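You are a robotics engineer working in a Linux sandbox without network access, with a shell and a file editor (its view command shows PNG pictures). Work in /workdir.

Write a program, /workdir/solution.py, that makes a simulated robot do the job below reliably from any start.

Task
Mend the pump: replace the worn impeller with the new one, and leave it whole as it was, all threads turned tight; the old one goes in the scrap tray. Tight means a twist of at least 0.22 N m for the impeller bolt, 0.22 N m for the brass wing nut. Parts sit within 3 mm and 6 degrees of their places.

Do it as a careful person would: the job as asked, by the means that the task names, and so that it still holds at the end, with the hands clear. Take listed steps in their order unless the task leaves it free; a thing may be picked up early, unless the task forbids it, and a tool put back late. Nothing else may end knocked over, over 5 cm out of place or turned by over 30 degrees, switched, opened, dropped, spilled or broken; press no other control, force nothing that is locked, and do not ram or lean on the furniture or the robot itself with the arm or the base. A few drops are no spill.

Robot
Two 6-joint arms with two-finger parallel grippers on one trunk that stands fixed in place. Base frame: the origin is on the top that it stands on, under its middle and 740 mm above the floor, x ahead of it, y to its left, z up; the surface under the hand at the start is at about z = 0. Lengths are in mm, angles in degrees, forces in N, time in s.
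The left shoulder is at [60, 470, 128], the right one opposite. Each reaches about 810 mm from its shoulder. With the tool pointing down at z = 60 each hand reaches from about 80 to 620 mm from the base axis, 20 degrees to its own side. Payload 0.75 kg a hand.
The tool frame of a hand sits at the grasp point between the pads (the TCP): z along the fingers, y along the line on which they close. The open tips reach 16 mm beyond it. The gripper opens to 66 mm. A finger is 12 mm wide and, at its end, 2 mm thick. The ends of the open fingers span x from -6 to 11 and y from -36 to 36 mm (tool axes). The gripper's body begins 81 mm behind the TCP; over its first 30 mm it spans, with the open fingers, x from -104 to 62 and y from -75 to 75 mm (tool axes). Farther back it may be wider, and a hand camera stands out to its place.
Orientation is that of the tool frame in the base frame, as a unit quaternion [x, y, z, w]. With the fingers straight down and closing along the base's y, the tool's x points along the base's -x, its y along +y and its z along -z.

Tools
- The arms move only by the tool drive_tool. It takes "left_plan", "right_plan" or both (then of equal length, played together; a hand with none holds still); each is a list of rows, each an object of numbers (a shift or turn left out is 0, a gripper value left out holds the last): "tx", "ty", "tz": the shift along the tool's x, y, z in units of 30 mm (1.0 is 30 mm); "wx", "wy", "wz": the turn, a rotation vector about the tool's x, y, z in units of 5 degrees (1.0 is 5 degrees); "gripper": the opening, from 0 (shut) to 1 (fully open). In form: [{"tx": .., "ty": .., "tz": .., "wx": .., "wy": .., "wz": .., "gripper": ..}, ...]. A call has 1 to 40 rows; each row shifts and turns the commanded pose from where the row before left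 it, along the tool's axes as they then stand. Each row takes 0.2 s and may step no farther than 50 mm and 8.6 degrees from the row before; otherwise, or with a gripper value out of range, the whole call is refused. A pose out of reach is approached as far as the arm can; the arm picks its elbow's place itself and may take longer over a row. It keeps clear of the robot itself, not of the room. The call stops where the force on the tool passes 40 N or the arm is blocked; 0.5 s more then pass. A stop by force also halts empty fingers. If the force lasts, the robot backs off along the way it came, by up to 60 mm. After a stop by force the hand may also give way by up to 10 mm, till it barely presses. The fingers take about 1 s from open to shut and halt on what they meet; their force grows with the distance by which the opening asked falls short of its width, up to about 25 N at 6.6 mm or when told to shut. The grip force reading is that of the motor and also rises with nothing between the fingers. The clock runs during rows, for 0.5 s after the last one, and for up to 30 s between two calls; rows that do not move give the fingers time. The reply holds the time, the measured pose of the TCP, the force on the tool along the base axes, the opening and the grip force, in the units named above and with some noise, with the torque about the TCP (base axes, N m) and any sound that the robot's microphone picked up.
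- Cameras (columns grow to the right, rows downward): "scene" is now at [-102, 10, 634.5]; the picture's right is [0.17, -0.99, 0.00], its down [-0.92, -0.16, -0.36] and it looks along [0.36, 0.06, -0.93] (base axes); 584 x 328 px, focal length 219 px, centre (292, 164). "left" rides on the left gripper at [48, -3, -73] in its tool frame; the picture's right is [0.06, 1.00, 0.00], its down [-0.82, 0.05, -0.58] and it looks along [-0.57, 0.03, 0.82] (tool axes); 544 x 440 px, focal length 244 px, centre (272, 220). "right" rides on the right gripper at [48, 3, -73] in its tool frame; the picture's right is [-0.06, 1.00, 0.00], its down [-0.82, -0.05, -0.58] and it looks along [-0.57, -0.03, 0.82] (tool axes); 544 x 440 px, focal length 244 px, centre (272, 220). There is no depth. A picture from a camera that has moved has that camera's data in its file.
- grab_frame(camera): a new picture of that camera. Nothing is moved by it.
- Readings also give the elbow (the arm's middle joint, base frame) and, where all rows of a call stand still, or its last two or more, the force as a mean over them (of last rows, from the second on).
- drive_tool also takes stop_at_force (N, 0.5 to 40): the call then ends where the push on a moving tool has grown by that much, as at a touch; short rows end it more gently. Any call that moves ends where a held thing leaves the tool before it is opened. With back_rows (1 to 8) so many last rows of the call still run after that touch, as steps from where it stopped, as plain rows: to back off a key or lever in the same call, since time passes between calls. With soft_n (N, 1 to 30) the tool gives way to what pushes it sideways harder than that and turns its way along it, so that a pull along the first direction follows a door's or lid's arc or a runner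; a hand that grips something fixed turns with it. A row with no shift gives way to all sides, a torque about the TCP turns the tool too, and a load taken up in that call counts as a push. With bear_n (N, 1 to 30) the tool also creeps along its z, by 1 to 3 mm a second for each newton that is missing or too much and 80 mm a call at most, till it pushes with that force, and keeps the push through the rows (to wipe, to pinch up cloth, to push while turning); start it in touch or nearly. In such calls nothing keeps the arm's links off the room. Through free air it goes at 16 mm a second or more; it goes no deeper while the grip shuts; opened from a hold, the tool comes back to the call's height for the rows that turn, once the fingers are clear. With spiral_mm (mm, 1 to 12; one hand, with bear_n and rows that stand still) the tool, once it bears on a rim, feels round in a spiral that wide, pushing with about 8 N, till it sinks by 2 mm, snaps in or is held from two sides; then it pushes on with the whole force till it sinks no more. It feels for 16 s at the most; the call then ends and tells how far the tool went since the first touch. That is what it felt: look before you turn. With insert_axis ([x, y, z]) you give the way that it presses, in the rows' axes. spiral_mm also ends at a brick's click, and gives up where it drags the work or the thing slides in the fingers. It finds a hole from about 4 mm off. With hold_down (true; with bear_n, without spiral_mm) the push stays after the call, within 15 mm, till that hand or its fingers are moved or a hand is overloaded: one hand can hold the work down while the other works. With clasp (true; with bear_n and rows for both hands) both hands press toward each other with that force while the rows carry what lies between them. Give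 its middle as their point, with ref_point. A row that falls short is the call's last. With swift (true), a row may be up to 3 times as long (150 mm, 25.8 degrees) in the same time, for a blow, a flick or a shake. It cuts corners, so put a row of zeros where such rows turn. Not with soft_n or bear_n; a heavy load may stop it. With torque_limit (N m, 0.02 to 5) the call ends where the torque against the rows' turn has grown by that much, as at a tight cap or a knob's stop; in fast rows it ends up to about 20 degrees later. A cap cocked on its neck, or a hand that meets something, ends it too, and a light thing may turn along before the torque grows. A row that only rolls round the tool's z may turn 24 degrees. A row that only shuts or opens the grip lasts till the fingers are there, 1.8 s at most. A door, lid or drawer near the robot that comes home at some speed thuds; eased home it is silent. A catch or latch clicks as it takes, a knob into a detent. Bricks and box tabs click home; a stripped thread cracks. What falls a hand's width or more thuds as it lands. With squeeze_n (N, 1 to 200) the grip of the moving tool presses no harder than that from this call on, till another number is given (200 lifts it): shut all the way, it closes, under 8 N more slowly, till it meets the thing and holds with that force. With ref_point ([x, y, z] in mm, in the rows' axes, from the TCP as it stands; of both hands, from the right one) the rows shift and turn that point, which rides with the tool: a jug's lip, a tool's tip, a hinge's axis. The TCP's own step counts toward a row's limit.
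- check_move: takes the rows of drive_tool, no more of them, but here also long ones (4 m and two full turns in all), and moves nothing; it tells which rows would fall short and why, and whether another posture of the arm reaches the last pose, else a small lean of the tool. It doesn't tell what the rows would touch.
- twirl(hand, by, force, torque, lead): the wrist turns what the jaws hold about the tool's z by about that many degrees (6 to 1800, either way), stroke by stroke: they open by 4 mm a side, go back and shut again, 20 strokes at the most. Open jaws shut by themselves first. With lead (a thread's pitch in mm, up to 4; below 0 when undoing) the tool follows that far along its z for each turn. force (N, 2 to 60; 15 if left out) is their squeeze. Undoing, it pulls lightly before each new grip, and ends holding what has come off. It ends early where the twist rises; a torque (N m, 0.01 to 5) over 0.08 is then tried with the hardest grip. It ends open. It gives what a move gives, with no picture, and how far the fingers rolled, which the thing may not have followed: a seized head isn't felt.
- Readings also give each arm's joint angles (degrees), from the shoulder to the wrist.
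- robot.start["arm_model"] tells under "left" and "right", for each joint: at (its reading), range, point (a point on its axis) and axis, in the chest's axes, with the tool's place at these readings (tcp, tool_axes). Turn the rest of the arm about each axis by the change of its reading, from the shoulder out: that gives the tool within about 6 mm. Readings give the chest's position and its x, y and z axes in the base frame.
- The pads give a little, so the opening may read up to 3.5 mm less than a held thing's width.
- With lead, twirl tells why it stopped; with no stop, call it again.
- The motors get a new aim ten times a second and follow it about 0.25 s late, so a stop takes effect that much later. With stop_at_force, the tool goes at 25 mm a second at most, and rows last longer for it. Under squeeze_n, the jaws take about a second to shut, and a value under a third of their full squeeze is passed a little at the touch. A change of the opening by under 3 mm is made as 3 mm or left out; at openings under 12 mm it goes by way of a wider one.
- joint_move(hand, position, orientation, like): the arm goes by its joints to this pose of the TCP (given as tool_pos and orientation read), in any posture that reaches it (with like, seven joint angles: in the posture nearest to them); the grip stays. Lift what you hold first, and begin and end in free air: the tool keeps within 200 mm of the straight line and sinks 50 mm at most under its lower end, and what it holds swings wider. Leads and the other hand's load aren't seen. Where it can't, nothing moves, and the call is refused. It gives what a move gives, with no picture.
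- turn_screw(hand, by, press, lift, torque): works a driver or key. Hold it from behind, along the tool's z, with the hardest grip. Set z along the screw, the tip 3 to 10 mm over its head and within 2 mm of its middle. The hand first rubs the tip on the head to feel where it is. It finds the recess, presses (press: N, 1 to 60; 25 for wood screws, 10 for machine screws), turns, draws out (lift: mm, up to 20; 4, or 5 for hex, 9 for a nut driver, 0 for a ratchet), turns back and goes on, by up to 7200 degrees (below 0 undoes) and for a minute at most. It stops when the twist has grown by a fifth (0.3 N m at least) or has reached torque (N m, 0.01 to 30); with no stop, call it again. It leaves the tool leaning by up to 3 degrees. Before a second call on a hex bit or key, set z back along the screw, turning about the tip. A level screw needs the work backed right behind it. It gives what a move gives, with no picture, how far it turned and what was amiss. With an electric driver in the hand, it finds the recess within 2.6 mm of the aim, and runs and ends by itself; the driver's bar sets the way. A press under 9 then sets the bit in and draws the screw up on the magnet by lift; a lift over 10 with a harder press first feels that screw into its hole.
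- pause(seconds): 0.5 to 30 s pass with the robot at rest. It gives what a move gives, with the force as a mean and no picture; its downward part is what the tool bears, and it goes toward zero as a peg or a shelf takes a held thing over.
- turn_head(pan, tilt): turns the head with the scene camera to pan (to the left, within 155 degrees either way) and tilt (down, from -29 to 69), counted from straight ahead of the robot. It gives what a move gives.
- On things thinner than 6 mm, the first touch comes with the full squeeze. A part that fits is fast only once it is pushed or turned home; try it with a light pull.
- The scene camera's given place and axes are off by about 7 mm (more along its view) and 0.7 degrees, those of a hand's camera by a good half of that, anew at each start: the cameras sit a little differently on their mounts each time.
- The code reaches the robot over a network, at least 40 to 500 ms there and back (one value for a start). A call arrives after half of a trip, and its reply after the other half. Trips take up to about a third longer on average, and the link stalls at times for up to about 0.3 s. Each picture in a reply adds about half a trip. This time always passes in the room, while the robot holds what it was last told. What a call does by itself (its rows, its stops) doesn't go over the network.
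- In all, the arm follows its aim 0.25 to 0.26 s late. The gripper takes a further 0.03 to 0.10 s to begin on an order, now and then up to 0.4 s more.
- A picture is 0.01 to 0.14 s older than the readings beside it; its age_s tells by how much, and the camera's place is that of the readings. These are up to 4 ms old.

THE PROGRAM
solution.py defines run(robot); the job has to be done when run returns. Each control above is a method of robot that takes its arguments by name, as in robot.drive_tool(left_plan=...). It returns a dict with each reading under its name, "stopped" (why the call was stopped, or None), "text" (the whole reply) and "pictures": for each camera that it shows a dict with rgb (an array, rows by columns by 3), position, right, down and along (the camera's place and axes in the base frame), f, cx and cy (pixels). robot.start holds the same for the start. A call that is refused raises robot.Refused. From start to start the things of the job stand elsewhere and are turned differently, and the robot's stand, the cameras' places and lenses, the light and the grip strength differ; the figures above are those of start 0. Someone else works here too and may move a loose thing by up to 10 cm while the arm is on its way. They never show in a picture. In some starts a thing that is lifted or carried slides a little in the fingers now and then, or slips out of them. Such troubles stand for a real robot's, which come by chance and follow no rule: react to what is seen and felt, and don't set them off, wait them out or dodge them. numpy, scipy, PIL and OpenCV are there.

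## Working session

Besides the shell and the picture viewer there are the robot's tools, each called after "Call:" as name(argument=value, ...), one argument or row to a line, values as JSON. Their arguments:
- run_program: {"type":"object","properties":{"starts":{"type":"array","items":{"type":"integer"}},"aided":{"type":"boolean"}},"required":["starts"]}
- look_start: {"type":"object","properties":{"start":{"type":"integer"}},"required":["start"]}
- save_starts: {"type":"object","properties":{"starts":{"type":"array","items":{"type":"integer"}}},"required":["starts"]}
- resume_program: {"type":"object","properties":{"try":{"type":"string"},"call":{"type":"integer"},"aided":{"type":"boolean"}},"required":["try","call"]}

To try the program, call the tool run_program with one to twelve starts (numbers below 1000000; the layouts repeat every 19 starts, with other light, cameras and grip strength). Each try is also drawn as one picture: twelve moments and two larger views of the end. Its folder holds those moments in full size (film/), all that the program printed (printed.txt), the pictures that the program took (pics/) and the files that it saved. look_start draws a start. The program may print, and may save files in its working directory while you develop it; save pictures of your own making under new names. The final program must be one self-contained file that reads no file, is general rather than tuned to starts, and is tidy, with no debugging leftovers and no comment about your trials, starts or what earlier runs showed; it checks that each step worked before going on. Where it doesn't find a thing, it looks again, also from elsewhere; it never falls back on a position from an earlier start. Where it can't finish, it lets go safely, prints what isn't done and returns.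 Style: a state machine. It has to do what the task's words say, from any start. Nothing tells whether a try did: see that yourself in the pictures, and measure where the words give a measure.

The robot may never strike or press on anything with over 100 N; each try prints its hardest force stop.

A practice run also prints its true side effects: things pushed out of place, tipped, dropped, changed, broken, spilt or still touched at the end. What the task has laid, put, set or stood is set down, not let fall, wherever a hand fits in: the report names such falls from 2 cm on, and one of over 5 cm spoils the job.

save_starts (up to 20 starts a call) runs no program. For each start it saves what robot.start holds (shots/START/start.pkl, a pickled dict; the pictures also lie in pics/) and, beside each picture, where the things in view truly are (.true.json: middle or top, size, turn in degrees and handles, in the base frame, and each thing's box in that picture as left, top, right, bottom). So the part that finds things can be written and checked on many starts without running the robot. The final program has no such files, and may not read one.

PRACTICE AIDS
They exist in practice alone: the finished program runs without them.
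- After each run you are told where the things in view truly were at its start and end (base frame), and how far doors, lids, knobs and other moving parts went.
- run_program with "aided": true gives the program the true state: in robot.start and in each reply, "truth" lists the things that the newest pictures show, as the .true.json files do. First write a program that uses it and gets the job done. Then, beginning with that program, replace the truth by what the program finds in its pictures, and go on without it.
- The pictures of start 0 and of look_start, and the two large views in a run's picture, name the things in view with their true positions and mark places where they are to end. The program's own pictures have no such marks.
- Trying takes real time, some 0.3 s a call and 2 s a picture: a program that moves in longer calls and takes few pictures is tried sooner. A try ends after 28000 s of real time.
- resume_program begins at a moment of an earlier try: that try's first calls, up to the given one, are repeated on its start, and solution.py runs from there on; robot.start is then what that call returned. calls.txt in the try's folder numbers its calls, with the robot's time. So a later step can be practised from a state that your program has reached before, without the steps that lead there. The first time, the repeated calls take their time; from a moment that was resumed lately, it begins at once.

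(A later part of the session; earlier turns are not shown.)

Call:
run_program(
  starts=[0,8,13,15,16,1,2,3,4,9,11,12],
  aided=true,
)

```text
start 0: the program ran to its end; ended at 1538 s after 1126 calls; force stops 0; side effects: none; picture: runs/052_start0/film.png
truly, at the start (base frame, mm): new impeller middle [126.0, -70.0, 10.0], turned 87.0 degrees; pump strainer middle [140.0, 100.0, 134.0], turned -90.0 degrees; brass wing nut middle [140.0, 162.0, 154.0], turned -90.0 degrees; brass wing nut middle [140.0, 38.0, 154.0], turned -90.0 degrees; worn impeller middle [140.0, 100.0, 108.0], turned -90.0 degrees; scrap tray top [17.0, -212.0, 4.0], turned 100.0 degrees; leaflet middle [456.0, 378.0, 133.0], turned -90.0 degrees; yellow hex key middle [209.0, -136.0, 62.0], turned 0.0 degrees
truly, at the end (base frame, mm): new impeller middle [140.0, 100.0, 108.0], turned 157.0 degrees; pump strainer middle [140.0, 100.0, 134.0], turned -89.0 degrees; brass wing nut middle [150.0, 144.0, 149.0], turned 48.0 degrees; brass wing nut middle [215.0, -282.0, 12.0], turned 29.0 degrees; worn impeller middle [17.0, -214.0, 14.0], turned -75.0 degrees; scrap tray top [17.0, -211.0, 4.0], turned 100.0 degrees; yellow hex key middle [212.0, -133.0, 62.0], turned 1.0 degrees; leaflet middle [456.0, 378.0, 133.0], turned -90.0 degrees; scrap tray middle [17.0, -211.0, 15.0], turned -80.0 degrees
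return_key: the key's hole is not to be seen
tighten_nut: the fingers have missed the left wing nut
tighten_nut: the left wing nut is not where it was expected
tighten_nut: the left wing nut is not where it was expected

start 8: the program ran to its end; ended at 906 s after 723 calls; force stops 0; side effects: pump bolt is still touched; picture: runs/052_start8/film.png
truly, at the start (base frame, mm): new impeller middle [145.0, -41.0, 10.0], turned -141.0 degrees; pump strainer middle [140.0, 100.0, 134.0], turned -90.0 degrees; brass wing nut middle [140.0, 162.0, 154.0], turned -90.0 degrees; brass wing nut middle [140.0, 38.0, 154.0], turned -90.0 degrees; worn impeller middle [140.0, 100.0, 108.0], turned -90.0 degrees; scrap tray top [84.0, -267.0, 4.0], turned 91.0 degrees; leaflet middle [382.0, 430.0, 133.0], turned -100.0 degrees; yellow hex key middle [209.0, -136.0, 62.0], turned 0.0 degrees; scrap tray middle [84.0, -267.0, 15.0], turned -89.0 degrees
truly, at the end (base frame, mm): new impeller middle [145.0, -41.0, 10.0], turned -141.0 degrees; pump strainer middle [21.0, 277.0, 26.0], turned -90.0 degrees; impeller bolt middle [239.0, 447.0, 305.0], turned -101.0 degrees; brass wing nut middle [192.0, 321.0, 12.0], turned 74.0 degrees; brass wing nut middle [273.0, -290.0, 12.0], turned 11.0 degrees; worn impeller middle [84.0, -296.0, 14.0], turned -77.0 degrees; scrap tray top [85.0, -278.0, 4.0], turned 92.0 degrees; scrap tray middle [85.0, -278.0, 15.0], turned -88.0 degrees; yellow hex key middle [207.0, -135.0, 62.0], turned 0.0 degrees; leaflet middle [382.0, 430.0, 133.0], turned -100.0 degrees
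scrap_worn_impeller: the worn impeller is not in the tray
scrap_worn_impeller: the hand does not get down to the worn impeller
scrap_worn_impeller: the hand does not get down to the worn impeller

start 13: the program ran to its end; ended at 788 s after 462 calls; force stops 0; side effects: pump key is still touched; picture: runs/052_start13/film.png
truly, at the start (base frame, mm): new impeller middle [125.0, -81.0, 10.0], turned 170.0 degrees; pump strainer middle [190.0, 100.0, 134.0], turned -90.0 degrees; brass wing nut middle [190.0, 162.0, 154.0], turned -90.0 degrees; brass wing nut middle [190.0, 38.0, 154.0], turned -90.0 degrees; worn impeller middle [190.0, 100.0, 108.0], turned -90.0 degrees; scrap tray top [158.0, -238.0, 4.0], turned 73.0 degrees; yellow hex key middle [259.0, -136.0, 62.0], turned 0.0 degrees; leaflet middle [493.0, 228.0, 133.0], turned -88.0 degrees; scrap tray middle [158.0, -238.0, 15.0], turned -107.0 degrees
truly, at the end (base frame, mm): new impeller middle [125.0, -81.0, 10.0], turned 170.0 degrees; pump strainer middle [225.0, 333.0, 26.0], turned -89.0 degrees; impeller bolt middle [190.0, 100.0, 120.0], turned -22.0 degrees; brass wing nut middle [38.0, 260.0, 12.0], turned 61.0 degrees; brass wing nut middle [351.0, -284.0, 12.0], turned 3.0 degrees; worn impeller middle [190.0, 100.0, 108.0], turned -90.0 degrees; scrap tray top [158.0, -238.0, 4.0], turned 73.0 degrees; yellow hex key middle [261.0, -139.0, 147.0], turned -1.0 degrees; scrap tray middle [158.0, -238.0, 15.0], turned -107.0 degrees; leaflet middle [493.0, 228.0, 133.0], turned -88.0 degrees
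loosen_bolt: the key cannot be swung far enough

start 15: the program ran to its end; ended at 836 s after 536 calls; force stops 0; side effects: pump key is still touched; picture: runs/052_start15/film.png
truly, at the start (base frame, mm): new impeller middle [48.0, -120.0, 10.0], turned -85.0 degrees; pump strainer middle [190.0, 0.0, 134.0], turned -90.0 degrees; brass wing nut middle [190.0, 62.0, 154.0], turned -90.0 degrees; brass wing nut middle [190.0, -62.0, 154.0], turned -90.0 degrees; worn impeller middle [190.0, 0.0, 108.0], turned -90.0 degrees; scrap tray top [44.0, -265.0, 4.0], turned 95.0 degrees; yellow hex key middle [259.0, -236.0, 62.0], turned 0.0 degrees; scrap tray middle [44.0, -265.0, 15.0], turned -85.0 degrees; leaflet middle [464.0, 80.0, 133.0], turned -98.0 degrees
truly, at the end (base frame, mm): new impeller middle [48.0, -120.0, 10.0], turned -85.0 degrees; pump strainer middle [139.0, 216.0, 26.0], turned -90.0 degrees; impeller bolt middle [190.0, 0.0, 120.0], turned -88.0 degrees; brass wing nut middle [292.0, 239.0, 12.0], turned 106.0 degrees; brass wing nut middle [275.0, -415.0, 12.0], turned -16.0 degrees; worn impeller middle [190.0, 0.0, 108.0], turned -90.0 degrees; scrap tray top [44.0, -265.0, 4.0], turned 95.0 degrees; yellow hex key middle [190.0, -5.0, 209.0], turned 126.0 degrees; leaflet middle [464.0, 80.0, 133.0], turned -98.0 degrees; scrap tray middle [44.0, -265.0, 15.0], turned -85.0 degrees

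start 16: the program ran to its end; ended at 686 s after 503 calls; force stops 0; side effects: pump key is still touched; picture: runs/052_start16/film.png
truly, at the start (base frame, mm): new impeller middle [19.0, -138.0, 10.0], turned -83.0 degrees; pump strainer middle [190.0, 0.0, 134.0], turned -90.0 degrees; brass wing nut middle [190.0, 62.0, 154.0], turned -90.0 degrees; brass wing nut middle [190.0, -62.0, 154.0], turned -90.0 degrees; worn impeller middle [190.0, 0.0, 108.0], turned -90.0 degrees; scrap tray top [80.0, -278.0, 4.0], turned 98.0 degrees; yellow hex key middle [259.0, -236.0, 62.0], turned 0.0 degrees; leaflet middle [387.0, 335.0, 133.0], turned -89.0 degrees; scrap tray middle [80.0, -278.0, 15.0], turned -82.0 degrees
truly, at the end (base frame, mm): new impeller middle [19.0, -138.0, 10.0], turned -83.0 degrees; pump strainer middle [155.0, 218.0, 26.0], turned -91.0 degrees; impeller bolt middle [190.0, 0.0, 120.0], turned -90.0 degrees; brass wing nut middle [36.0, 149.0, 12.0], turned 91.0 degrees; brass wing nut middle [410.0, -169.0, 12.0], turned 17.0 degrees; worn impeller middle [190.0, 0.0, 108.0], turned -90.0 degrees; scrap tray top [80.0, -278.0, 4.0], turned 98.0 degrees; yellow hex key middle [189.0, 1.0, 207.0], turned 54.0 degrees; scrap tray middle [80.0, -278.0, 15.0], turned -82.0 degrees; leaflet middle [387.0, 335.0, 133.0], turned -89.0 degrees
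loosen_bolt: the key has slipped
loosen_bolt: the key has slipped
loosen_bolt: the key's tip is not to be seen

start 1: the program ran to its end; ended at 1448 s after 1027 calls; force stops 0; side effects: pump key is still touched; picture: runs/052_start1/film.png
truly, at the start (base frame, mm): new impeller middle [122.0, -53.0, 10.0], turned -160.0 degrees; pump strainer middle [140.0, 100.0, 134.0], turned -90.0 degrees; brass wing nut middle [140.0, 162.0, 154.0], turned -90.0 degrees; brass wing nut middle [140.0, 38.0, 154.0], turned -90.0 degrees; worn impeller middle [140.0, 100.0, 108.0], turned -90.0 degrees; scrap tray top [31.0, -227.0, 4.0], turned 98.0 degrees; leaflet middle [440.0, 361.0, 133.0], turned -86.0 degrees; yellow hex key middle [209.0, -136.0, 62.0], turned 0.0 degrees
truly, at the end (base frame, mm): new impeller middle [140.0, 100.0, 108.0], turned -166.0 degrees; pump strainer middle [240.0, 347.0, 26.0], turned -90.0 degrees; impeller bolt middle [140.0, 100.0, 120.0], turned -73.0 degrees; brass wing nut middle [25.0, 277.0, 12.0], turned 48.0 degrees; brass wing nut middle [227.0, -289.0, 12.0], turned 29.0 degrees; worn impeller middle [32.0, -233.0, 14.0], turned -74.0 degrees; scrap tray top [31.0, -226.0, 4.0], turned 98.0 degrees; yellow hex key middle [190.0, -136.0, 127.0], turned 1.0 degrees; scrap tray middle [31.0, -226.0, 15.0], turned -82.0 degrees; leaflet middle [440.0, 361.0, 133.0], turned -86.0 degrees
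tighten_bolt: a place is out of the right arm's reach
tighten_bolt: a place is out of the right arm's reach
return_key: the key's hole is not to be seen
return_key: the key's hole is not to be seen

start 2: the program ran to its end; ended at 572 s after 343 calls; force stops 0; side effects: none; picture: runs/052_start2/film.png
truly, at the start (base frame, mm): new impeller middle [185.0, -94.0, 10.0], turned 157.0 degrees; pump strainer middle [190.0, 50.0, 134.0], turned -90.0 degrees; brass wing nut middle [190.0, 112.0, 154.0], turned -90.0 degrees; brass wing nut middle [190.0, -12.0, 154.0], turned -90.0 degrees; worn impeller middle [190.0, 50.0, 108.0], turned -90.0 degrees; scrap tray top [123.0, -233.0, 4.0], turned 93.0 degrees; yellow hex key middle [259.0, -186.0, 62.0], turned 0.0 degrees; scrap tray middle [123.0, -233.0, 15.0], turned -87.0 degrees; leaflet middle [480.0, 330.0, 133.0], turned -99.0 degrees
truly, at the end (base frame, mm): new impeller middle [185.0, -94.0, 10.0], turned 157.0 degrees; pump strainer middle [173.0, 309.0, 26.0], turned 110.0 degrees; impeller bolt middle [190.0, 50.0, 120.0], turned -90.0 degrees; brass wing nut middle [62.0, 230.0, 12.0], turned 59.0 degrees; brass wing nut middle [315.0, -347.0, 12.0], turned -2.0 degrees; worn impeller middle [190.0, 50.0, 108.0], turned -90.0 degrees; scrap tray top [123.0, -233.0, 4.0], turned 93.0 degrees; yellow hex key middle [259.0, -186.0, 62.0], turned 0.0 degrees; scrap tray middle [123.0, -233.0, 15.0], turned -87.0 degrees; leaflet middle [480.0, 330.0, 133.0], turned -99.0 degrees
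park_strainer: stopped in row 7 (left hand): the held thing left the tool; the commanded pose is now the measured one
park_strainer: the strainer is not to be seen
park_strainer: the strainer is not to be seen

start 3: the program ran to its end; ended at 1636 s after 1327 calls; force stops 0; side effects: none; picture: runs/052_start3/film.png
truly, at the start (base frame, mm): new impeller middle [77.0, -139.0, 10.0], turned -162.0 degrees; pump strainer middle [190.0, 50.0, 134.0], turned -90.0 degrees; brass wing nut middle [190.0, 112.0, 154.0], turned -90.0 degrees; brass wing nut middle [190.0, -12.0, 154.0], turned -90.0 degrees; worn impeller middle [190.0, 50.0, 108.0], turned -90.0 degrees; scrap tray top [119.0, -295.0, 4.0], turned 72.0 degrees; yellow hex key middle [259.0, -186.0, 62.0], turned 0.0 degrees; leaflet middle [478.0, 157.0, 133.0], turned -101.0 degrees; scrap tray middle [119.0, -295.0, 15.0], turned -108.0 degrees
truly, at the end (base frame, mm): new impeller middle [190.0, 50.0, 108.0], turned 169.0 degrees; pump strainer middle [190.0, 50.0, 134.0], turned -90.0 degrees; brass wing nut middle [190.0, 112.0, 154.0], turned -162.0 degrees; brass wing nut middle [190.0, -12.0, 154.0], turned 119.0 degrees; worn impeller middle [103.0, -296.0, 14.0], turned -58.0 degrees; scrap tray top [119.0, -295.0, 4.0], turned 72.0 degrees; yellow hex key middle [260.0, -188.0, 62.0], turned -1.0 degrees; scrap tray middle [119.0, -295.0, 15.0], turned -108.0 degrees; leaflet middle [478.0, 157.0, 133.0], turned -101.0 degrees

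start 4: the program ran to its end; ended at 650 s after 461 calls; force stops 0; side effects: pump key is still touched; picture: runs/052_start4/film.png
truly, at the start (base frame, mm): new impeller middle [-2.0, -249.0, 10.0], turned 113.0 degrees; pump strainer middle [190.0, 50.0, 134.0], turned -90.0 degrees; brass wing nut middle [190.0, 112.0, 154.0], turned -90.0 degrees; brass wing nut middle [190.0, -12.0, 154.0], turned -90.0 degrees; worn impeller middle [190.0, 50.0, 108.0], turned -90.0 degrees; scrap tray top [175.0, -297.0, 4.0], turned 122.0 degrees; yellow hex key middle [259.0, -186.0, 62.0], turned 0.0 degrees; leaflet middle [445.0, 312.0, 133.0], turned -105.0 degrees; scrap tray middle [175.0, -297.0, 15.0], turned -58.0 degrees
truly, at the end (base frame, mm): new impeller middle [-2.0, -249.0, 10.0], turned 113.0 degrees; pump strainer middle [220.0, 271.0, 26.0], turned -90.0 degrees; impeller bolt middle [190.0, 50.0, 120.0], turned -60.0 degrees; brass wing nut middle [64.0, 241.0, 12.0], turned 61.0 degrees; brass wing nut middle [104.0, -146.0, 12.0], turned 59.0 degrees; worn impeller middle [190.0, 50.0, 108.0], turned -90.0 degrees; scrap tray top [175.0, -297.0, 4.0], turned 122.0 degrees; yellow hex key middle [259.0, -191.0, 139.0], turned -1.0 degrees; scrap tray middle [175.0, -297.0, 15.0], turned -58.0 degrees; leaflet middle [445.0, 312.0, 133.0], turned -105.0 degrees
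return_key: the hex key is not where it was expected
return_key: the hex key is not where it was expected
return_key: the hex key is not where it was expected

start 9: the program ran to its end; ended at 1700 s after 1353 calls; force stops 1, the hardest at 40 N; side effects: none; picture: runs/052_start9/film.png
truly, at the start (base frame, mm): new impeller middle [122.0, -126.0, 10.0], turned 54.0 degrees; pump strainer middle [190.0, 50.0, 134.0], turned -90.0 degrees; brass wing nut middle [190.0, 112.0, 154.0], turned -90.0 degrees; brass wing nut middle [190.0, -12.0, 154.0], turned -90.0 degrees; worn impeller middle [190.0, 50.0, 108.0], turned -90.0 degrees; scrap tray top [214.0, -297.0, 4.0], turned 88.0 degrees; yellow hex key middle [259.0, -186.0, 62.0], turned 0.0 degrees; leaflet middle [460.0, 231.0, 133.0], turned -97.0 degrees; scrap tray middle [214.0, -297.0, 15.0], turned -92.0 degrees
truly, at the end (base frame, mm): new impeller middle [190.0, 50.0, 108.0], turned 75.0 degrees; pump strainer middle [191.0, 50.0, 134.0], turned -90.0 degrees; brass wing nut middle [190.0, 112.0, 154.0], turned -121.0 degrees; brass wing nut middle [-1.0, -197.0, 12.0], turned 66.0 degrees; worn impeller middle [216.0, -298.0, 14.0], turned -83.0 degrees; scrap tray top [214.0, -297.0, 4.0], turned 88.0 degrees; scrap tray middle [214.0, -297.0, 15.0], turned -92.0 degrees; yellow hex key middle [258.0, -187.0, 62.0], turned -2.0 degrees; leaflet middle [460.0, 231.0, 133.0], turned -97.0 degrees
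loosen_bolt: stopped in row 2 (right hand): the force on the tool passed its limit at 40 N (the readings are from after the stop); the commanded pose is now the measured one
return_key: the key's hole is not to be seen
lift_worn_impeller: the worn impeller is not where it was expected
tighten_bolt: the key's tip is not to be seen
start_nut: the right wing nut is not to be seen
start_nut: the right wing nut is not to be seen
start_nut: the right wing nut is not to be seen

start 11: the program ran to its end; ended at 881 s after 606 calls; force stops 0; side effects: pump key is still touched; picture: runs/052_start11/film.png
truly, at the start (base frame, mm): new impeller middle [96.0, -108.0, 10.0], turned 118.0 degrees; pump strainer middle [190.0, 50.0, 134.0], turned -90.0 degrees; brass wing nut middle [190.0, 112.0, 154.0], turned -90.0 degrees; brass wing nut middle [190.0, -12.0, 154.0], turned -90.0 degrees; worn impeller middle [190.0, 50.0, 108.0], turned -90.0 degrees; scrap tray top [55.0, -256.0, 4.0], turned 81.0 degrees; yellow hex key middle [259.0, -186.0, 62.0], turned 0.0 degrees; leaflet middle [381.0, 390.0, 133.0], turned -98.0 degrees; scrap tray middle [55.0, -256.0, 15.0], turned -99.0 degrees
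truly, at the end (base frame, mm): new impeller middle [96.0, -108.0, 10.0], turned 118.0 degrees; pump strainer middle [152.0, 268.0, 26.0], turned -88.0 degrees; impeller bolt middle [190.0, 50.0, 120.0], turned -57.0 degrees; brass wing nut middle [34.0, 193.0, 12.0], turned 59.0 degrees; brass wing nut middle [233.0, -329.0, 12.0], turned 15.0 degrees; worn impeller middle [190.0, 50.0, 108.0], turned -90.0 degrees; scrap tray top [55.0, -256.0, 4.0], turned 81.0 degrees; yellow hex key middle [256.0, -183.0, 92.0], turned 0.0 degrees; scrap tray middle [55.0, -256.0, 15.0], turned -99.0 degrees; leaflet middle [381.0, 390.0, 133.0], turned -98.0 degrees
return_key: the key's hole is not to be seen
return_key: the key's hole is not to be seen
return_key: the hex key stops 27 mm above its place

start 12: the program ran to its end; ended at 959 s after 716 calls; force stops 0; side effects: pump worn is still touched; pump bolt is still touched; picture: runs/052_start12/film.png
truly, at the start (base frame, mm): new impeller middle [66.0, -118.0, 10.0], turned -50.0 degrees; pump strainer middle [190.0, 50.0, 134.0], turned -90.0 degrees; brass wing nut middle [190.0, 112.0, 154.0], turned -90.0 degrees; brass wing nut middle [190.0, -12.0, 154.0], turned -90.0 degrees; worn impeller middle [190.0, 50.0, 108.0], turned -90.0 degrees; scrap tray top [109.0, -264.0, 4.0], turned 78.0 degrees; yellow hex key middle [259.0, -186.0, 62.0], turned 0.0 degrees; leaflet middle [440.0, 198.0, 133.0], turned -87.0 degrees; scrap tray middle [109.0, -264.0, 15.0], turned -102.0 degrees
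truly, at the end (base frame, mm): new impeller middle [66.0, -118.0, 10.0], turned -50.0 degrees; pump strainer middle [155.0, 269.0, 26.0], turned -90.0 degrees; impeller bolt middle [231.0, 452.0, 306.0], turned -91.0 degrees; brass wing nut middle [28.0, 191.0, 12.0], turned 64.0 degrees; brass wing nut middle [284.0, -348.0, 12.0], turned -5.0 degrees; worn impeller middle [101.0, -310.0, 75.0], turned -23.0 degrees; scrap tray top [107.0, -271.0, 4.0], turned 78.0 degrees; scrap tray middle [107.0, -271.0, 15.0], turned -102.0 degrees; yellow hex key middle [259.0, -182.0, 62.0], turned -1.0 degrees; leaflet middle [440.0, 198.0, 133.0], turned -87.0 degrees
return_key: the key's hole is not to be seen
scrap_worn_impeller: the worn impeller stops 16 mm above its place
scrap_worn_impeller: the worn impeller is not where it was expected
scrap_worn_impeller: the worn impeller is not where it was expected
```

```bash
cd /workdir; wc -l src/*.py; cat mk.sh; cat ed.py; cat lg.sh
```

```text
  187 src/a_geometry.py
  191 src/b_view.py
  292 src/c_arm.py
  161 src/d_parts.py
  603 src/e_job.py
 1434 total
#!/bin/bash
# mk.sh [python kwargs for harness.start]
cd /workdir; cat src/[a-e]_*.py > core.py
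cat > solution.py <<F
import sys; sys.path.insert(0,'/workdir')
import harness
def run(robot): harness.start(robot,$1)
F
python3 -c "import core"
def sub(f,a,b):
    s=open(f).read(); assert s.count(a)==1,(f,a,s.count(a)); open(f,'w').write(s.replace(a,b))
def between(f,a,b,new):
    s=open(f).read(); i=s.index(a); j=s.index(b,i); open(f,'w').write(s[:i]+new+s[j:])
A,B,C,D,E=['src/'+n for n in ('a_geometry.py','b_view.py','c_arm.py','d_parts.py','e_job.py')]
#!/bin/bash
# lg.sh [run prefix] [tail n]
d=$(ls -d /workdir/runs/${1}* | tail -1); echo $d; tail -${2:-200} $d/log.txt | sed 's/  */ /g' | cut -c1-${3:-170}
```

```bash
cd /workdir; cat src/a_geometry.py src/b_view.py
```

```text
"""Mends the pump: opens it, swaps the worn impeller for the new one and closes it again.

Lengths are in mm, angles in degrees, forces in N and torques in N m, all in the base frame unless said otherwise.
"""
from collections import Counter

import cv2
import numpy as np
from scipy.optimize import least_squares
from scipy.spatial.transform import Rotation

UP = np.array([0.0, 0.0, 1.0])
DOWN = np.diag([-1.0, 1.0, -1.0])


class Trouble(Exception):
    """A step did not work out."""


def note(*a): pass  # DEV


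def require(condition, complaint):
    if not condition:
        raise Trouble(complaint)


# ---------------------------------------------------------------- geometry


def rot(vector):
    return Rotation.from_rotvec(vector, degrees=True).as_matrix()


def rotvec(matrix):
    return Rotation.from_matrix(matrix).as_rotvec(degrees=True)


def pose(position=(0, 0, 0), turn=None):
    T = np.eye(4)
    T[:3, 3] = position
    if turn is not None:
        T[:3, :3] = turn
    return T


def shift(x=0.0, y=0.0, z=0.0):
    return pose((x, y, z))


def spin(angle):
    return pose(turn=rot(UP * angle))


def inverse(T):
    return pose(-T[:3, :3].T @ T[:3, 3], T[:3, :3].T)


def apply(T, points):
    return np.asarray(points, float) @ T[:3, :3].T + T[:3, 3]


def gap(A, B):
    """Shift and rotation vector, in the outer axes, that take pose A to pose B."""
    return np.r_[B[:3, 3] - A[:3, 3], rotvec(B[:3, :3] @ A[:3, :3].T)]


def nudge(T, step):
    return pose(T[:3, 3] + step[:3], rot(step[3:]) @ T[:3, :3])


def wrap(angle, period=360.0):
    return (angle + period / 2) % period - period / 2


def bearing(vector):
    return np.degrees(np.arctan2(vector[1], vector[0]))


def heading(angle):
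    return rot(UP * angle)[:, 0]


def apart(a, b):
    """The level distance between places."""
    return np.linalg.norm(np.asarray(a)[..., :2] - np.asarray(b)[..., :2], axis=-1)


def tilt(T):
    return np.degrees(np.arccos(np.clip(T[2, 2], -1, 1)))


def upright(position, yaw):
    return pose(position) @ spin(yaw)


def levelled(T):
    return upright(T[:3, 3], bearing(T[:3, 0]))


def at_height(T, z):
    return shift(z=z - T[2, 3]) @ T


def hand(position, yaw, lean=0.0):
    """The hand pointing down and, by the lean, forward in the direction yaw."""
    return pose(position, rot(UP * yaw) @ DOWN @ rot([0, -lean, 0]))


def as_rows(step):
    """A step in the tool's axes, as rows for drive_tool that are short enough."""
    turn = rotvec(step[:3, :3])
    count = int(max(np.linalg.norm(step[:3, 3]) / 48, np.linalg.norm(turn) / 8.4)) + 1
    parts = [rot(-turn * k / count) @ step[:3, 3] / count for k in range(count)]
    names = ("tx", "ty", "tz", "wx", "wy", "wz")
    return [dict(zip(names, map(float, np.r_[part / 30, turn / count / 5]))) for part in parts]


# ---------------------------------------------------------------- shapes
# An outline is an array of edge points: place, tangent, outward direction and polarity
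# (+1: brighter outside, -1: darker outside, 0: either). A solid is a list of convex point clouds.


def circle(radius, z, count, centre=(0, 0), polarity=0):
    a = (np.arange(count) + 0.5) * 2 * np.pi / count
    out = np.stack([np.cos(a), np.sin(a), np.zeros(count)], 1)
    return np.hstack([out * radius + [*centre, z], np.cross(UP, out), out, np.full((count, 1), polarity)])


def segment(a, b, count, out, polarity=0):
    a, b = np.array(a, float), np.array(b, float)
    t = (np.arange(count)[:, None] + 0.5) / count
    rest = np.r_[(b - a) / np.linalg.norm(b - a), out, polarity]
    return np.hstack([a + t * (b - a), np.tile(rest, (count, 1))])


def cylinder(radius, bottom, top, chamfer=0.0):
    rings = ((radius - chamfer, bottom), (radius, bottom + chamfer), (radius, top - chamfer), (radius - chamfer, top))
    return np.vstack([circle(r, z, 24)[:, :3] for r, z in rings])


def rounded_box(size, radius, z):
    ball = np.vstack([circle(np.cos(a), np.sin(a), 16)[:, :3] for a in np.radians([-80, -55, -30, -8, 8, 30, 55, 80])])
    return np.sign(ball) * (np.array(size) / 2 - radius) + radius * ball + UP * z


def finger_outline(opening):
    parts, y = [], opening / 2
    for s in (1, -1):
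        parts += [segment((1, s * (y + 0.15), 15.3), (7.8, s * (y + 0.2), 15.5), 14, (0, -s, 1), 1),
                  segment((-1.2, s * (y + 0.25), 13.4), (-10.78, s * (y + 2.81), -14), 24, (-1, -s, 0), 1),
                  segment((9.7, s * (y + 2.08), 13.55), (13.34, s * (y + 9.65), -4), 24, (1, 0, 0), 1)]
    return np.vstack(parts)


def finger_solid(opening):
    finger = np.array([(-25, 6, -55), (-1.2, 0, 13.4), (1, 0, 15.6), (8, 0, 15.6), (9.9, 2, 13.6),
                       (13.5, 9.7, -4), (21, 25, -38), (-25, 70, -55)]) + [0, opening / 2, 0]
    return [finger, finger * [1, -1, 1]]


# Origins: the strainer's top face, the housing's top face, the impeller's and the nut's underside,
# the bolt's top and the key's tip. The studs, the wings and the key's handle lie along x.
HOLES = np.array([radius * heading(360 * k / count) for radius, count in ((26.42, 12), (37.58, 18), (48.8, 22))
                  for k in range(count) if count != 22 or k % 11])
STRAINER = np.vstack([circle(82, 0, 120, polarity=1)] + [circle(2.75, 0, 8, hole[:2], 1) for hole in HOLES])
IMPELLER = np.vstack([circle(40, 3, 80), circle(13, 19.5, 40), circle(6.2, 20, 20, polarity=1)])
BOLT = [cylinder(10.15, -12, -6.3, 0.8), cylinder(4.8, -7, 0, 0.3)]
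KEY_HOLE = circle(3.1, -1.2, 24, polarity=1)
KEY_SHAFT = np.vstack([segment((0, s * 2.7, 50), (0, s * 2.7, 2), 30, (0, s, 0), 1) for s in (1, -1)]
                      + [circle(2.4, 0.2, 40, polarity=1)[np.r_[:6, 34:40]]])
KEY_HANDLE = [rounded_box((78, 15, 20), 4.7, 106.5), cylinder(4.5, 87, 98)]
WING = np.array([(x, y, z) for x, z in ((6, 1), (6, 8), (13.6, 21), (16, 21), (19.5, 20), (19.5, 15)) for y in (-2, 2)])
NUT = [cylinder(8, 0.5, 10.2, 0.8), WING, WING * [-1, 1, 1]]
TRAY = [np.array([(x, y, z) for x in (-62.5, 62.5) for y in (-62.5, 62.5) for z in (-4, 26)])]
IMPELLER_BULK = [cylinder(41, 0, 11), cylinder(14, 0, 21)]

STRAINER_TOP = 142.0    # heights above the bench
HOUSING_TOP = 108.0
IMPELLER_SEAT = 98.0
BOLT_TOP = 131.0
BLOCK_TOP = 40.0
KEY_TIP = 4.0
TRAY_FLOOR = 4.0
STUD_TOP = 153.0
STUD = 62.0             # from the pump's axis
POLE = np.array([0.0, 0.0, 35.0, 700.0])    # the trunk: x, y, radius, top


# ---------------------------------------------------------------- pictures


def camera_pose(picture):
    u, _, vt = np.linalg.svd(np.array([picture["right"], picture["down"], picture["along"]], float).T)
    return pose(picture["position"], u @ vt)


def level_grid(x_range, y_range, z, cell):
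    x, y = np.meshgrid(np.arange(*x_range, cell), np.arange(*y_range, cell), indexing="ij")
    return np.dstack([x, y, np.full(x.shape, float(z))])


class View:
    """A picture with its camera's pose. Colours are judged against that of the wooden bench."""

    def __init__(self, picture, camera, wood=None):
        self.rgb = picture["rgb"]  # DEV
        self.camera = camera
        self.focal = picture["f"]
        self.centre = np.array([picture["cx"], picture["cy"]])
        self.log = cv2.GaussianBlur(np.log(picture["rgb"].astype(np.float32) + 12), (0, 0), 0.7)
        self.clear = np.pad(np.ones(np.array(self.log.shape[:2]) - 6, np.float32), 3)
        tint = np.dstack([self.log.mean(2), self.log[..., 0] - self.log[..., 1], self.log[..., 1] - self.log[..., 2]])
        if wood is None:
            bench = self.sample(tint, self.project(level_grid((0, 400), (-350, 350), 0, 8))).reshape(-1, 3)
            wood = np.median(bench[bench[:, 2] >= np.median(bench[:, 2]) - 0.1], 0)
        self.wood = wood
        self.light, self.red, self.yellow = np.moveaxis(tint - wood, 2, 0)

    def colour(self, name):
        """How far each pixel has the named colour, from 0 to 1."""
        margin = {"brass": lambda: np.minimum(self.yellow - 0.22, 0.35 - self.red),
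                  "yellow": lambda: self.yellow - 0.7,
                  "red": lambda: np.minimum(self.red - 0.6, 0.1 - self.yellow),
                  "rust": lambda: np.minimum(self.red - 0.2, 0.6 - self.red + np.minimum(self.yellow + 0.05, 0)),
                  "grey": lambda: np.minimum(-0.12 - self.light, 0.18 - np.hypot(self.red + 0.17, self.yellow + 0.27)),
                  "steel": lambda: 0.2 - np.hypot(self.red + 0.17, self.yellow + 0.27),
                  "paper": lambda: np.minimum(self.light - 0.05, -0.08 - self.red),
                  "wood": lambda: 0.14 - np.hypot(1.4 * self.red, self.yellow)}[name]()
        return np.clip(0.5 + margin / 0.15, 0, 1).astype(np.float32)

    def project(self, points):
        p = apply(inverse(self.camera), points)
        return self.centre + self.focal * p[..., :2] / np.maximum(p[..., 2:], 1)

    @staticmethod
    def sample(image, pixels):
        uv = (pixels.reshape(-1, pixels.shape[-2], 2) - 0.5).astype(np.float32)
        values = cv2.remap(image, uv, None, cv2.INTER_LINEAR, borderMode=cv2.BORDER_REPLICATE)
        return values.reshape(pixels.shape[:-1] + image.shape[2:])

    def chart(self, colour, grid):
        """A colour's mask laid out on a level grid."""
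        return self.sample(self.colour(colour) * self.clear, self.project(grid))

    def locate(self, colour, centre, span, radius, cell=2.0):
        """The fullest round patch of a colour at the height of centre: its middle, filled share and long axis."""
        size = span + radius
        grid = level_grid(centre[0] + np.array([-size, size]), centre[1] + np.array([-size, size]), centre[2], cell)
        mask = self.chart(colour, grid)
        ticks = np.arange(-1.5 * radius // cell, 1.5 * radius // cell + 2) * cell
        distance = np.hypot(*np.meshgrid(ticks, ticks)) / radius
        disc = (distance < 1) / np.sum(distance < 1)
        score = cv2.filter2D(mask, -1, disc - 0.5 * disc.max() * ((distance > 1.2) & (distance < 1.5)),
                             borderType=cv2.BORDER_CONSTANT)
        middle = grid.reshape(-1, 3)[np.argmax(score - (apart(grid, centre) > span))]
        for _ in range(3):
            weight = (mask * (apart(grid, middle) < 1.1 * radius)).ravel() + 1e-9
            middle = np.average(grid.reshape(-1, 3), 0, weight)
        axis = np.linalg.eigh(np.cov(grid.reshape(-1, 3).T, aweights=weight))[1][:, -1]
        return upright(middle, bearing(axis)), weight.sum() * cell ** 2 / (np.pi * radius ** 2)

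    def paint(self, solid, T, corner, size, fine=4):
        """A solid's silhouette in a window of the picture."""
        canvas = np.zeros((size[1] * fine, size[0] * fine), np.uint8)
        for piece in solid:
            uv = np.clip(((self.project(apply(T, piece)) - corner) * fine - 0.5) * 16, -1e6, 1e6)
            cv2.fillConvexPoly(canvas, cv2.convexHull(uv.round().astype(np.int32)), 255, cv2.LINE_8, 4)
        return cv2.resize(canvas, tuple(map(int, size)), interpolation=cv2.INTER_AREA).astype(np.float32) / 255

    def hide(self, solid, T):
        covered = self.paint(solid, T, np.zeros(2), self.clear.shape[::-1], 1)
        self.clear = self.clear * (1 - cv2.dilate(covered, np.ones((3, 3))))

    def match(self, solid, colour, guesses, slack):
        """Fits a solid's silhouette to a colour, from the best of the guesses. Gives its pose and the overlap."""
        uv = self.project(np.vstack([apply(T, np.vstack(solid)) for T in guesses]))
        limit = np.array(self.clear.shape[::-1])
        corner = np.clip(uv.min(0) - 14, 0, limit - 8).astype(int)
        size = np.clip(uv.max(0) + 14, corner + 8, limit).astype(int) - corner
        window = np.s_[corner[1]:corner[1] + size[1], corner[0]:corner[0] + size[0]]
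        mask, clear = self.colour(colour)[window], self.clear[window]
        rims = cv2.findContours((mask > 0.5).astype(np.uint8), cv2.RETR_EXTERNAL, cv2.CHAIN_APPROX_SIMPLE)[0]
        mask = np.maximum(mask, cv2.erode(cv2.drawContours(np.zeros(mask.shape, np.uint8), rims, -1, 1, -1), None))

        def misfit(T, blur, fine=4):
            return cv2.GaussianBlur((self.paint(solid, T, corner, size, fine) - mask) * clear, (0, 0), blur).ravel()

        T = prior = min(guesses, key=lambda guess: np.sum(misfit(guess, 2, 1) ** 2))
        stiffness = np.diag(0.5 / np.asarray(slack, float) ** 2)
        for blur in (4, 4, 3, 2, 2, 1.2, 1.2, 1.2):
            J = np.array([(misfit(nudge(T, e), blur) - misfit(nudge(T, -e), blur)) / (2 * e.sum())
                          for e in np.diag([0.3, 0.3, 0.3, 1, 1, 1])])
            T = nudge(T, np.linalg.solve(J @ J.T + stiffness, stiffness @ gap(T, prior) - J @ misfit(T, blur)))
        drawn = self.paint(solid, T, corner, size)
        nearby = clear * cv2.dilate(drawn, np.ones((13, 13)))
        self.matched = (solid, T)  # DEV
        return T, np.sum(np.minimum(drawn, mask) * clear) / max(np.sum(np.maximum(drawn, mask) * nearby), 30)

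    def trace(self, outline, T):
        """The outline's points in space and in the picture, and their outward normals there."""
        points = apply(T, outline[:, :3])
        uv = self.project(points)
        along, out = (self.project(points + 0.05 * outline[:, k:k + 3] @ T[:3, :3].T) - uv for k in (3, 6))
        normal = along[:, ::-1] * [1, -1] / (np.linalg.norm(along, axis=1, keepdims=True) + 1e-12)
        return points, uv, normal * np.where((normal * out).sum(1) < 0, -1, 1)[:, None]

    def facing(self, outline, T):
        """The outline of a round thing, turned about its axis so that its x points at the camera."""
        turn = rot(UP * bearing(apply(inverse(T), self.camera[:3, 3])))
        return np.hstack([(outline[:, :9].reshape(-1, 3) @ turn.T).reshape(-1, 9), outline[:, 9:]])

    def edges(self, uv, normal, polarity, reach):
        """How far along each normal the likeliest edge lies, and whether there is one."""
        s = np.arange(-reach - 1, reach + 1.01, 0.5)
        values = self.sample(self.log, uv[:, None] + normal[:, None] * s[:, None])
        step, s = values[:, 2:] - values[:, :-2], s[1:-1]
        strength = np.where(polarity[:, None] != 0, polarity[:, None] * step.mean(2), np.sqrt((step ** 2).mean(2)))
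        inner = strength[:, 1:-1]
        peak = (inner >= strength[:, 2:]) & (inner > strength[:, :-2])
        k = np.argmax(peak * inner * np.exp(-0.5 * (s[1:-1] / reach) ** 2), 1) + 1
        i = np.arange(len(uv))
        a, b, c = strength[i, k - 1], strength[i, k], strength[i, k + 1]
        return s[k] + 0.25 * (a - c) / np.minimum(a - 2 * b + c, -1e-6), peak[i, k - 1] & (b > 0.03)

    def edge_rating(self, outline):
        """A function that tells how well an outline lies on edges, for a pose and many shifts of it."""
        smooth = cv2.GaussianBlur(self.log, (0, 0), 1.0)
        slopes = [cv2.Sobel(smooth, cv2.CV_32F, *d) / 8 * self.clear[..., None] for d in ((1, 0), (0, 1))]

        def rate(T, shifts):
            points, _, normal = self.trace(outline, T)
            uv = self.project(points + shifts)
            rise = sum(self.sample(slope, uv) * normal[:, k:k + 1] for k, slope in enumerate(slopes))
            rise = np.where(outline[:, 9] != 0, rise.mean(2) * outline[:, 9], np.sqrt((rise ** 2).mean(2)))
            return np.clip(rise, -0.1, 0.1).mean(1)

        return rate

    def hole_rating(self, holes):
        """A function that tells how well a pattern of holes lies on small dark spots."""
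        dark = cv2.morphologyEx(self.light, cv2.MORPH_BLACKHAT, np.ones((15, 15)))
        dark = cv2.GaussianBlur(np.minimum(dark, 0.6) * self.clear, (0, 0), 1.5)
        return lambda T, shifts: self.sample(dark, self.project(apply(T, holes) + shifts)).mean(1)

    def measure(self, outline, T, reach):
        """For each point of an outline: its shift per unit of motion, its way to an edge, and if it is found and seen."""
        points, uv, normal = self.trace(outline, T)
        offset, found = self.edges(uv, normal, outline[:, 9], reach)
        motions = [np.tile(e, (len(uv), 1)) for e in np.eye(3)]
        motions += [np.radians(np.cross(e, points - T[:3, 3])) for e in np.eye(3)]
        J = np.array([((self.project(points + 0.01 * m) - uv) * normal).sum(1) * 100 for m in motions]).T
        return J, offset, found, self.sample(self.clear, uv) > 0.99


def search(ratings, guesses, span, step):
    """Slides each guessed pose over a grid of level shifts; gives the one that is rated best."""
    grid = level_grid((-span, span + 0.01), (-span, span + 0.01), 0, step).reshape(-1, 1, 3)
    scores = np.array([sum(rate(T, grid) for rate in ratings) for T in guesses])
    guess, cell = np.unravel_index(scores.argmax(), scores.shape)
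    return pose(grid[cell, 0]) @ guesses[guess]


def fit(sights, T, slack, reaches=(4, 3, 2, 2, 1.5, 1.5)):
    """Draws a thing's outline onto the edges in each (view, outline). Gives its pose and the share that matches."""
    prior, stiffness = T, np.diag(0.5 / np.asarray(slack, float) ** 2)
    for reach in reaches:
        J, offset, found, seen = map(np.concatenate, zip(*[view.measure(edge, T, reach) for view, edge in sights]))
        step = np.zeros(6)
        for _ in range(6):
            weight = found * seen / (1 + ((offset - J @ step) * 4 / reach) ** 2) ** 2
            step = np.linalg.solve(J.T @ (J * weight[:, None]) + stiffness,
                                   J.T @ (weight * offset) + stiffness @ gap(T, prior))
        T = nudge(T, step)
    matched = found & seen & (abs(offset - J @ step) < 0.7)
    k = 0  # DEV
    for view, edge in sights: view.__dict__.setdefault('fits', []).append((edge, T, matched[k:k + len(edge)])); k += len(edge)  # DEV
    return T, matched.sum() / max(seen.sum(), 0.25 * len(seen))
```

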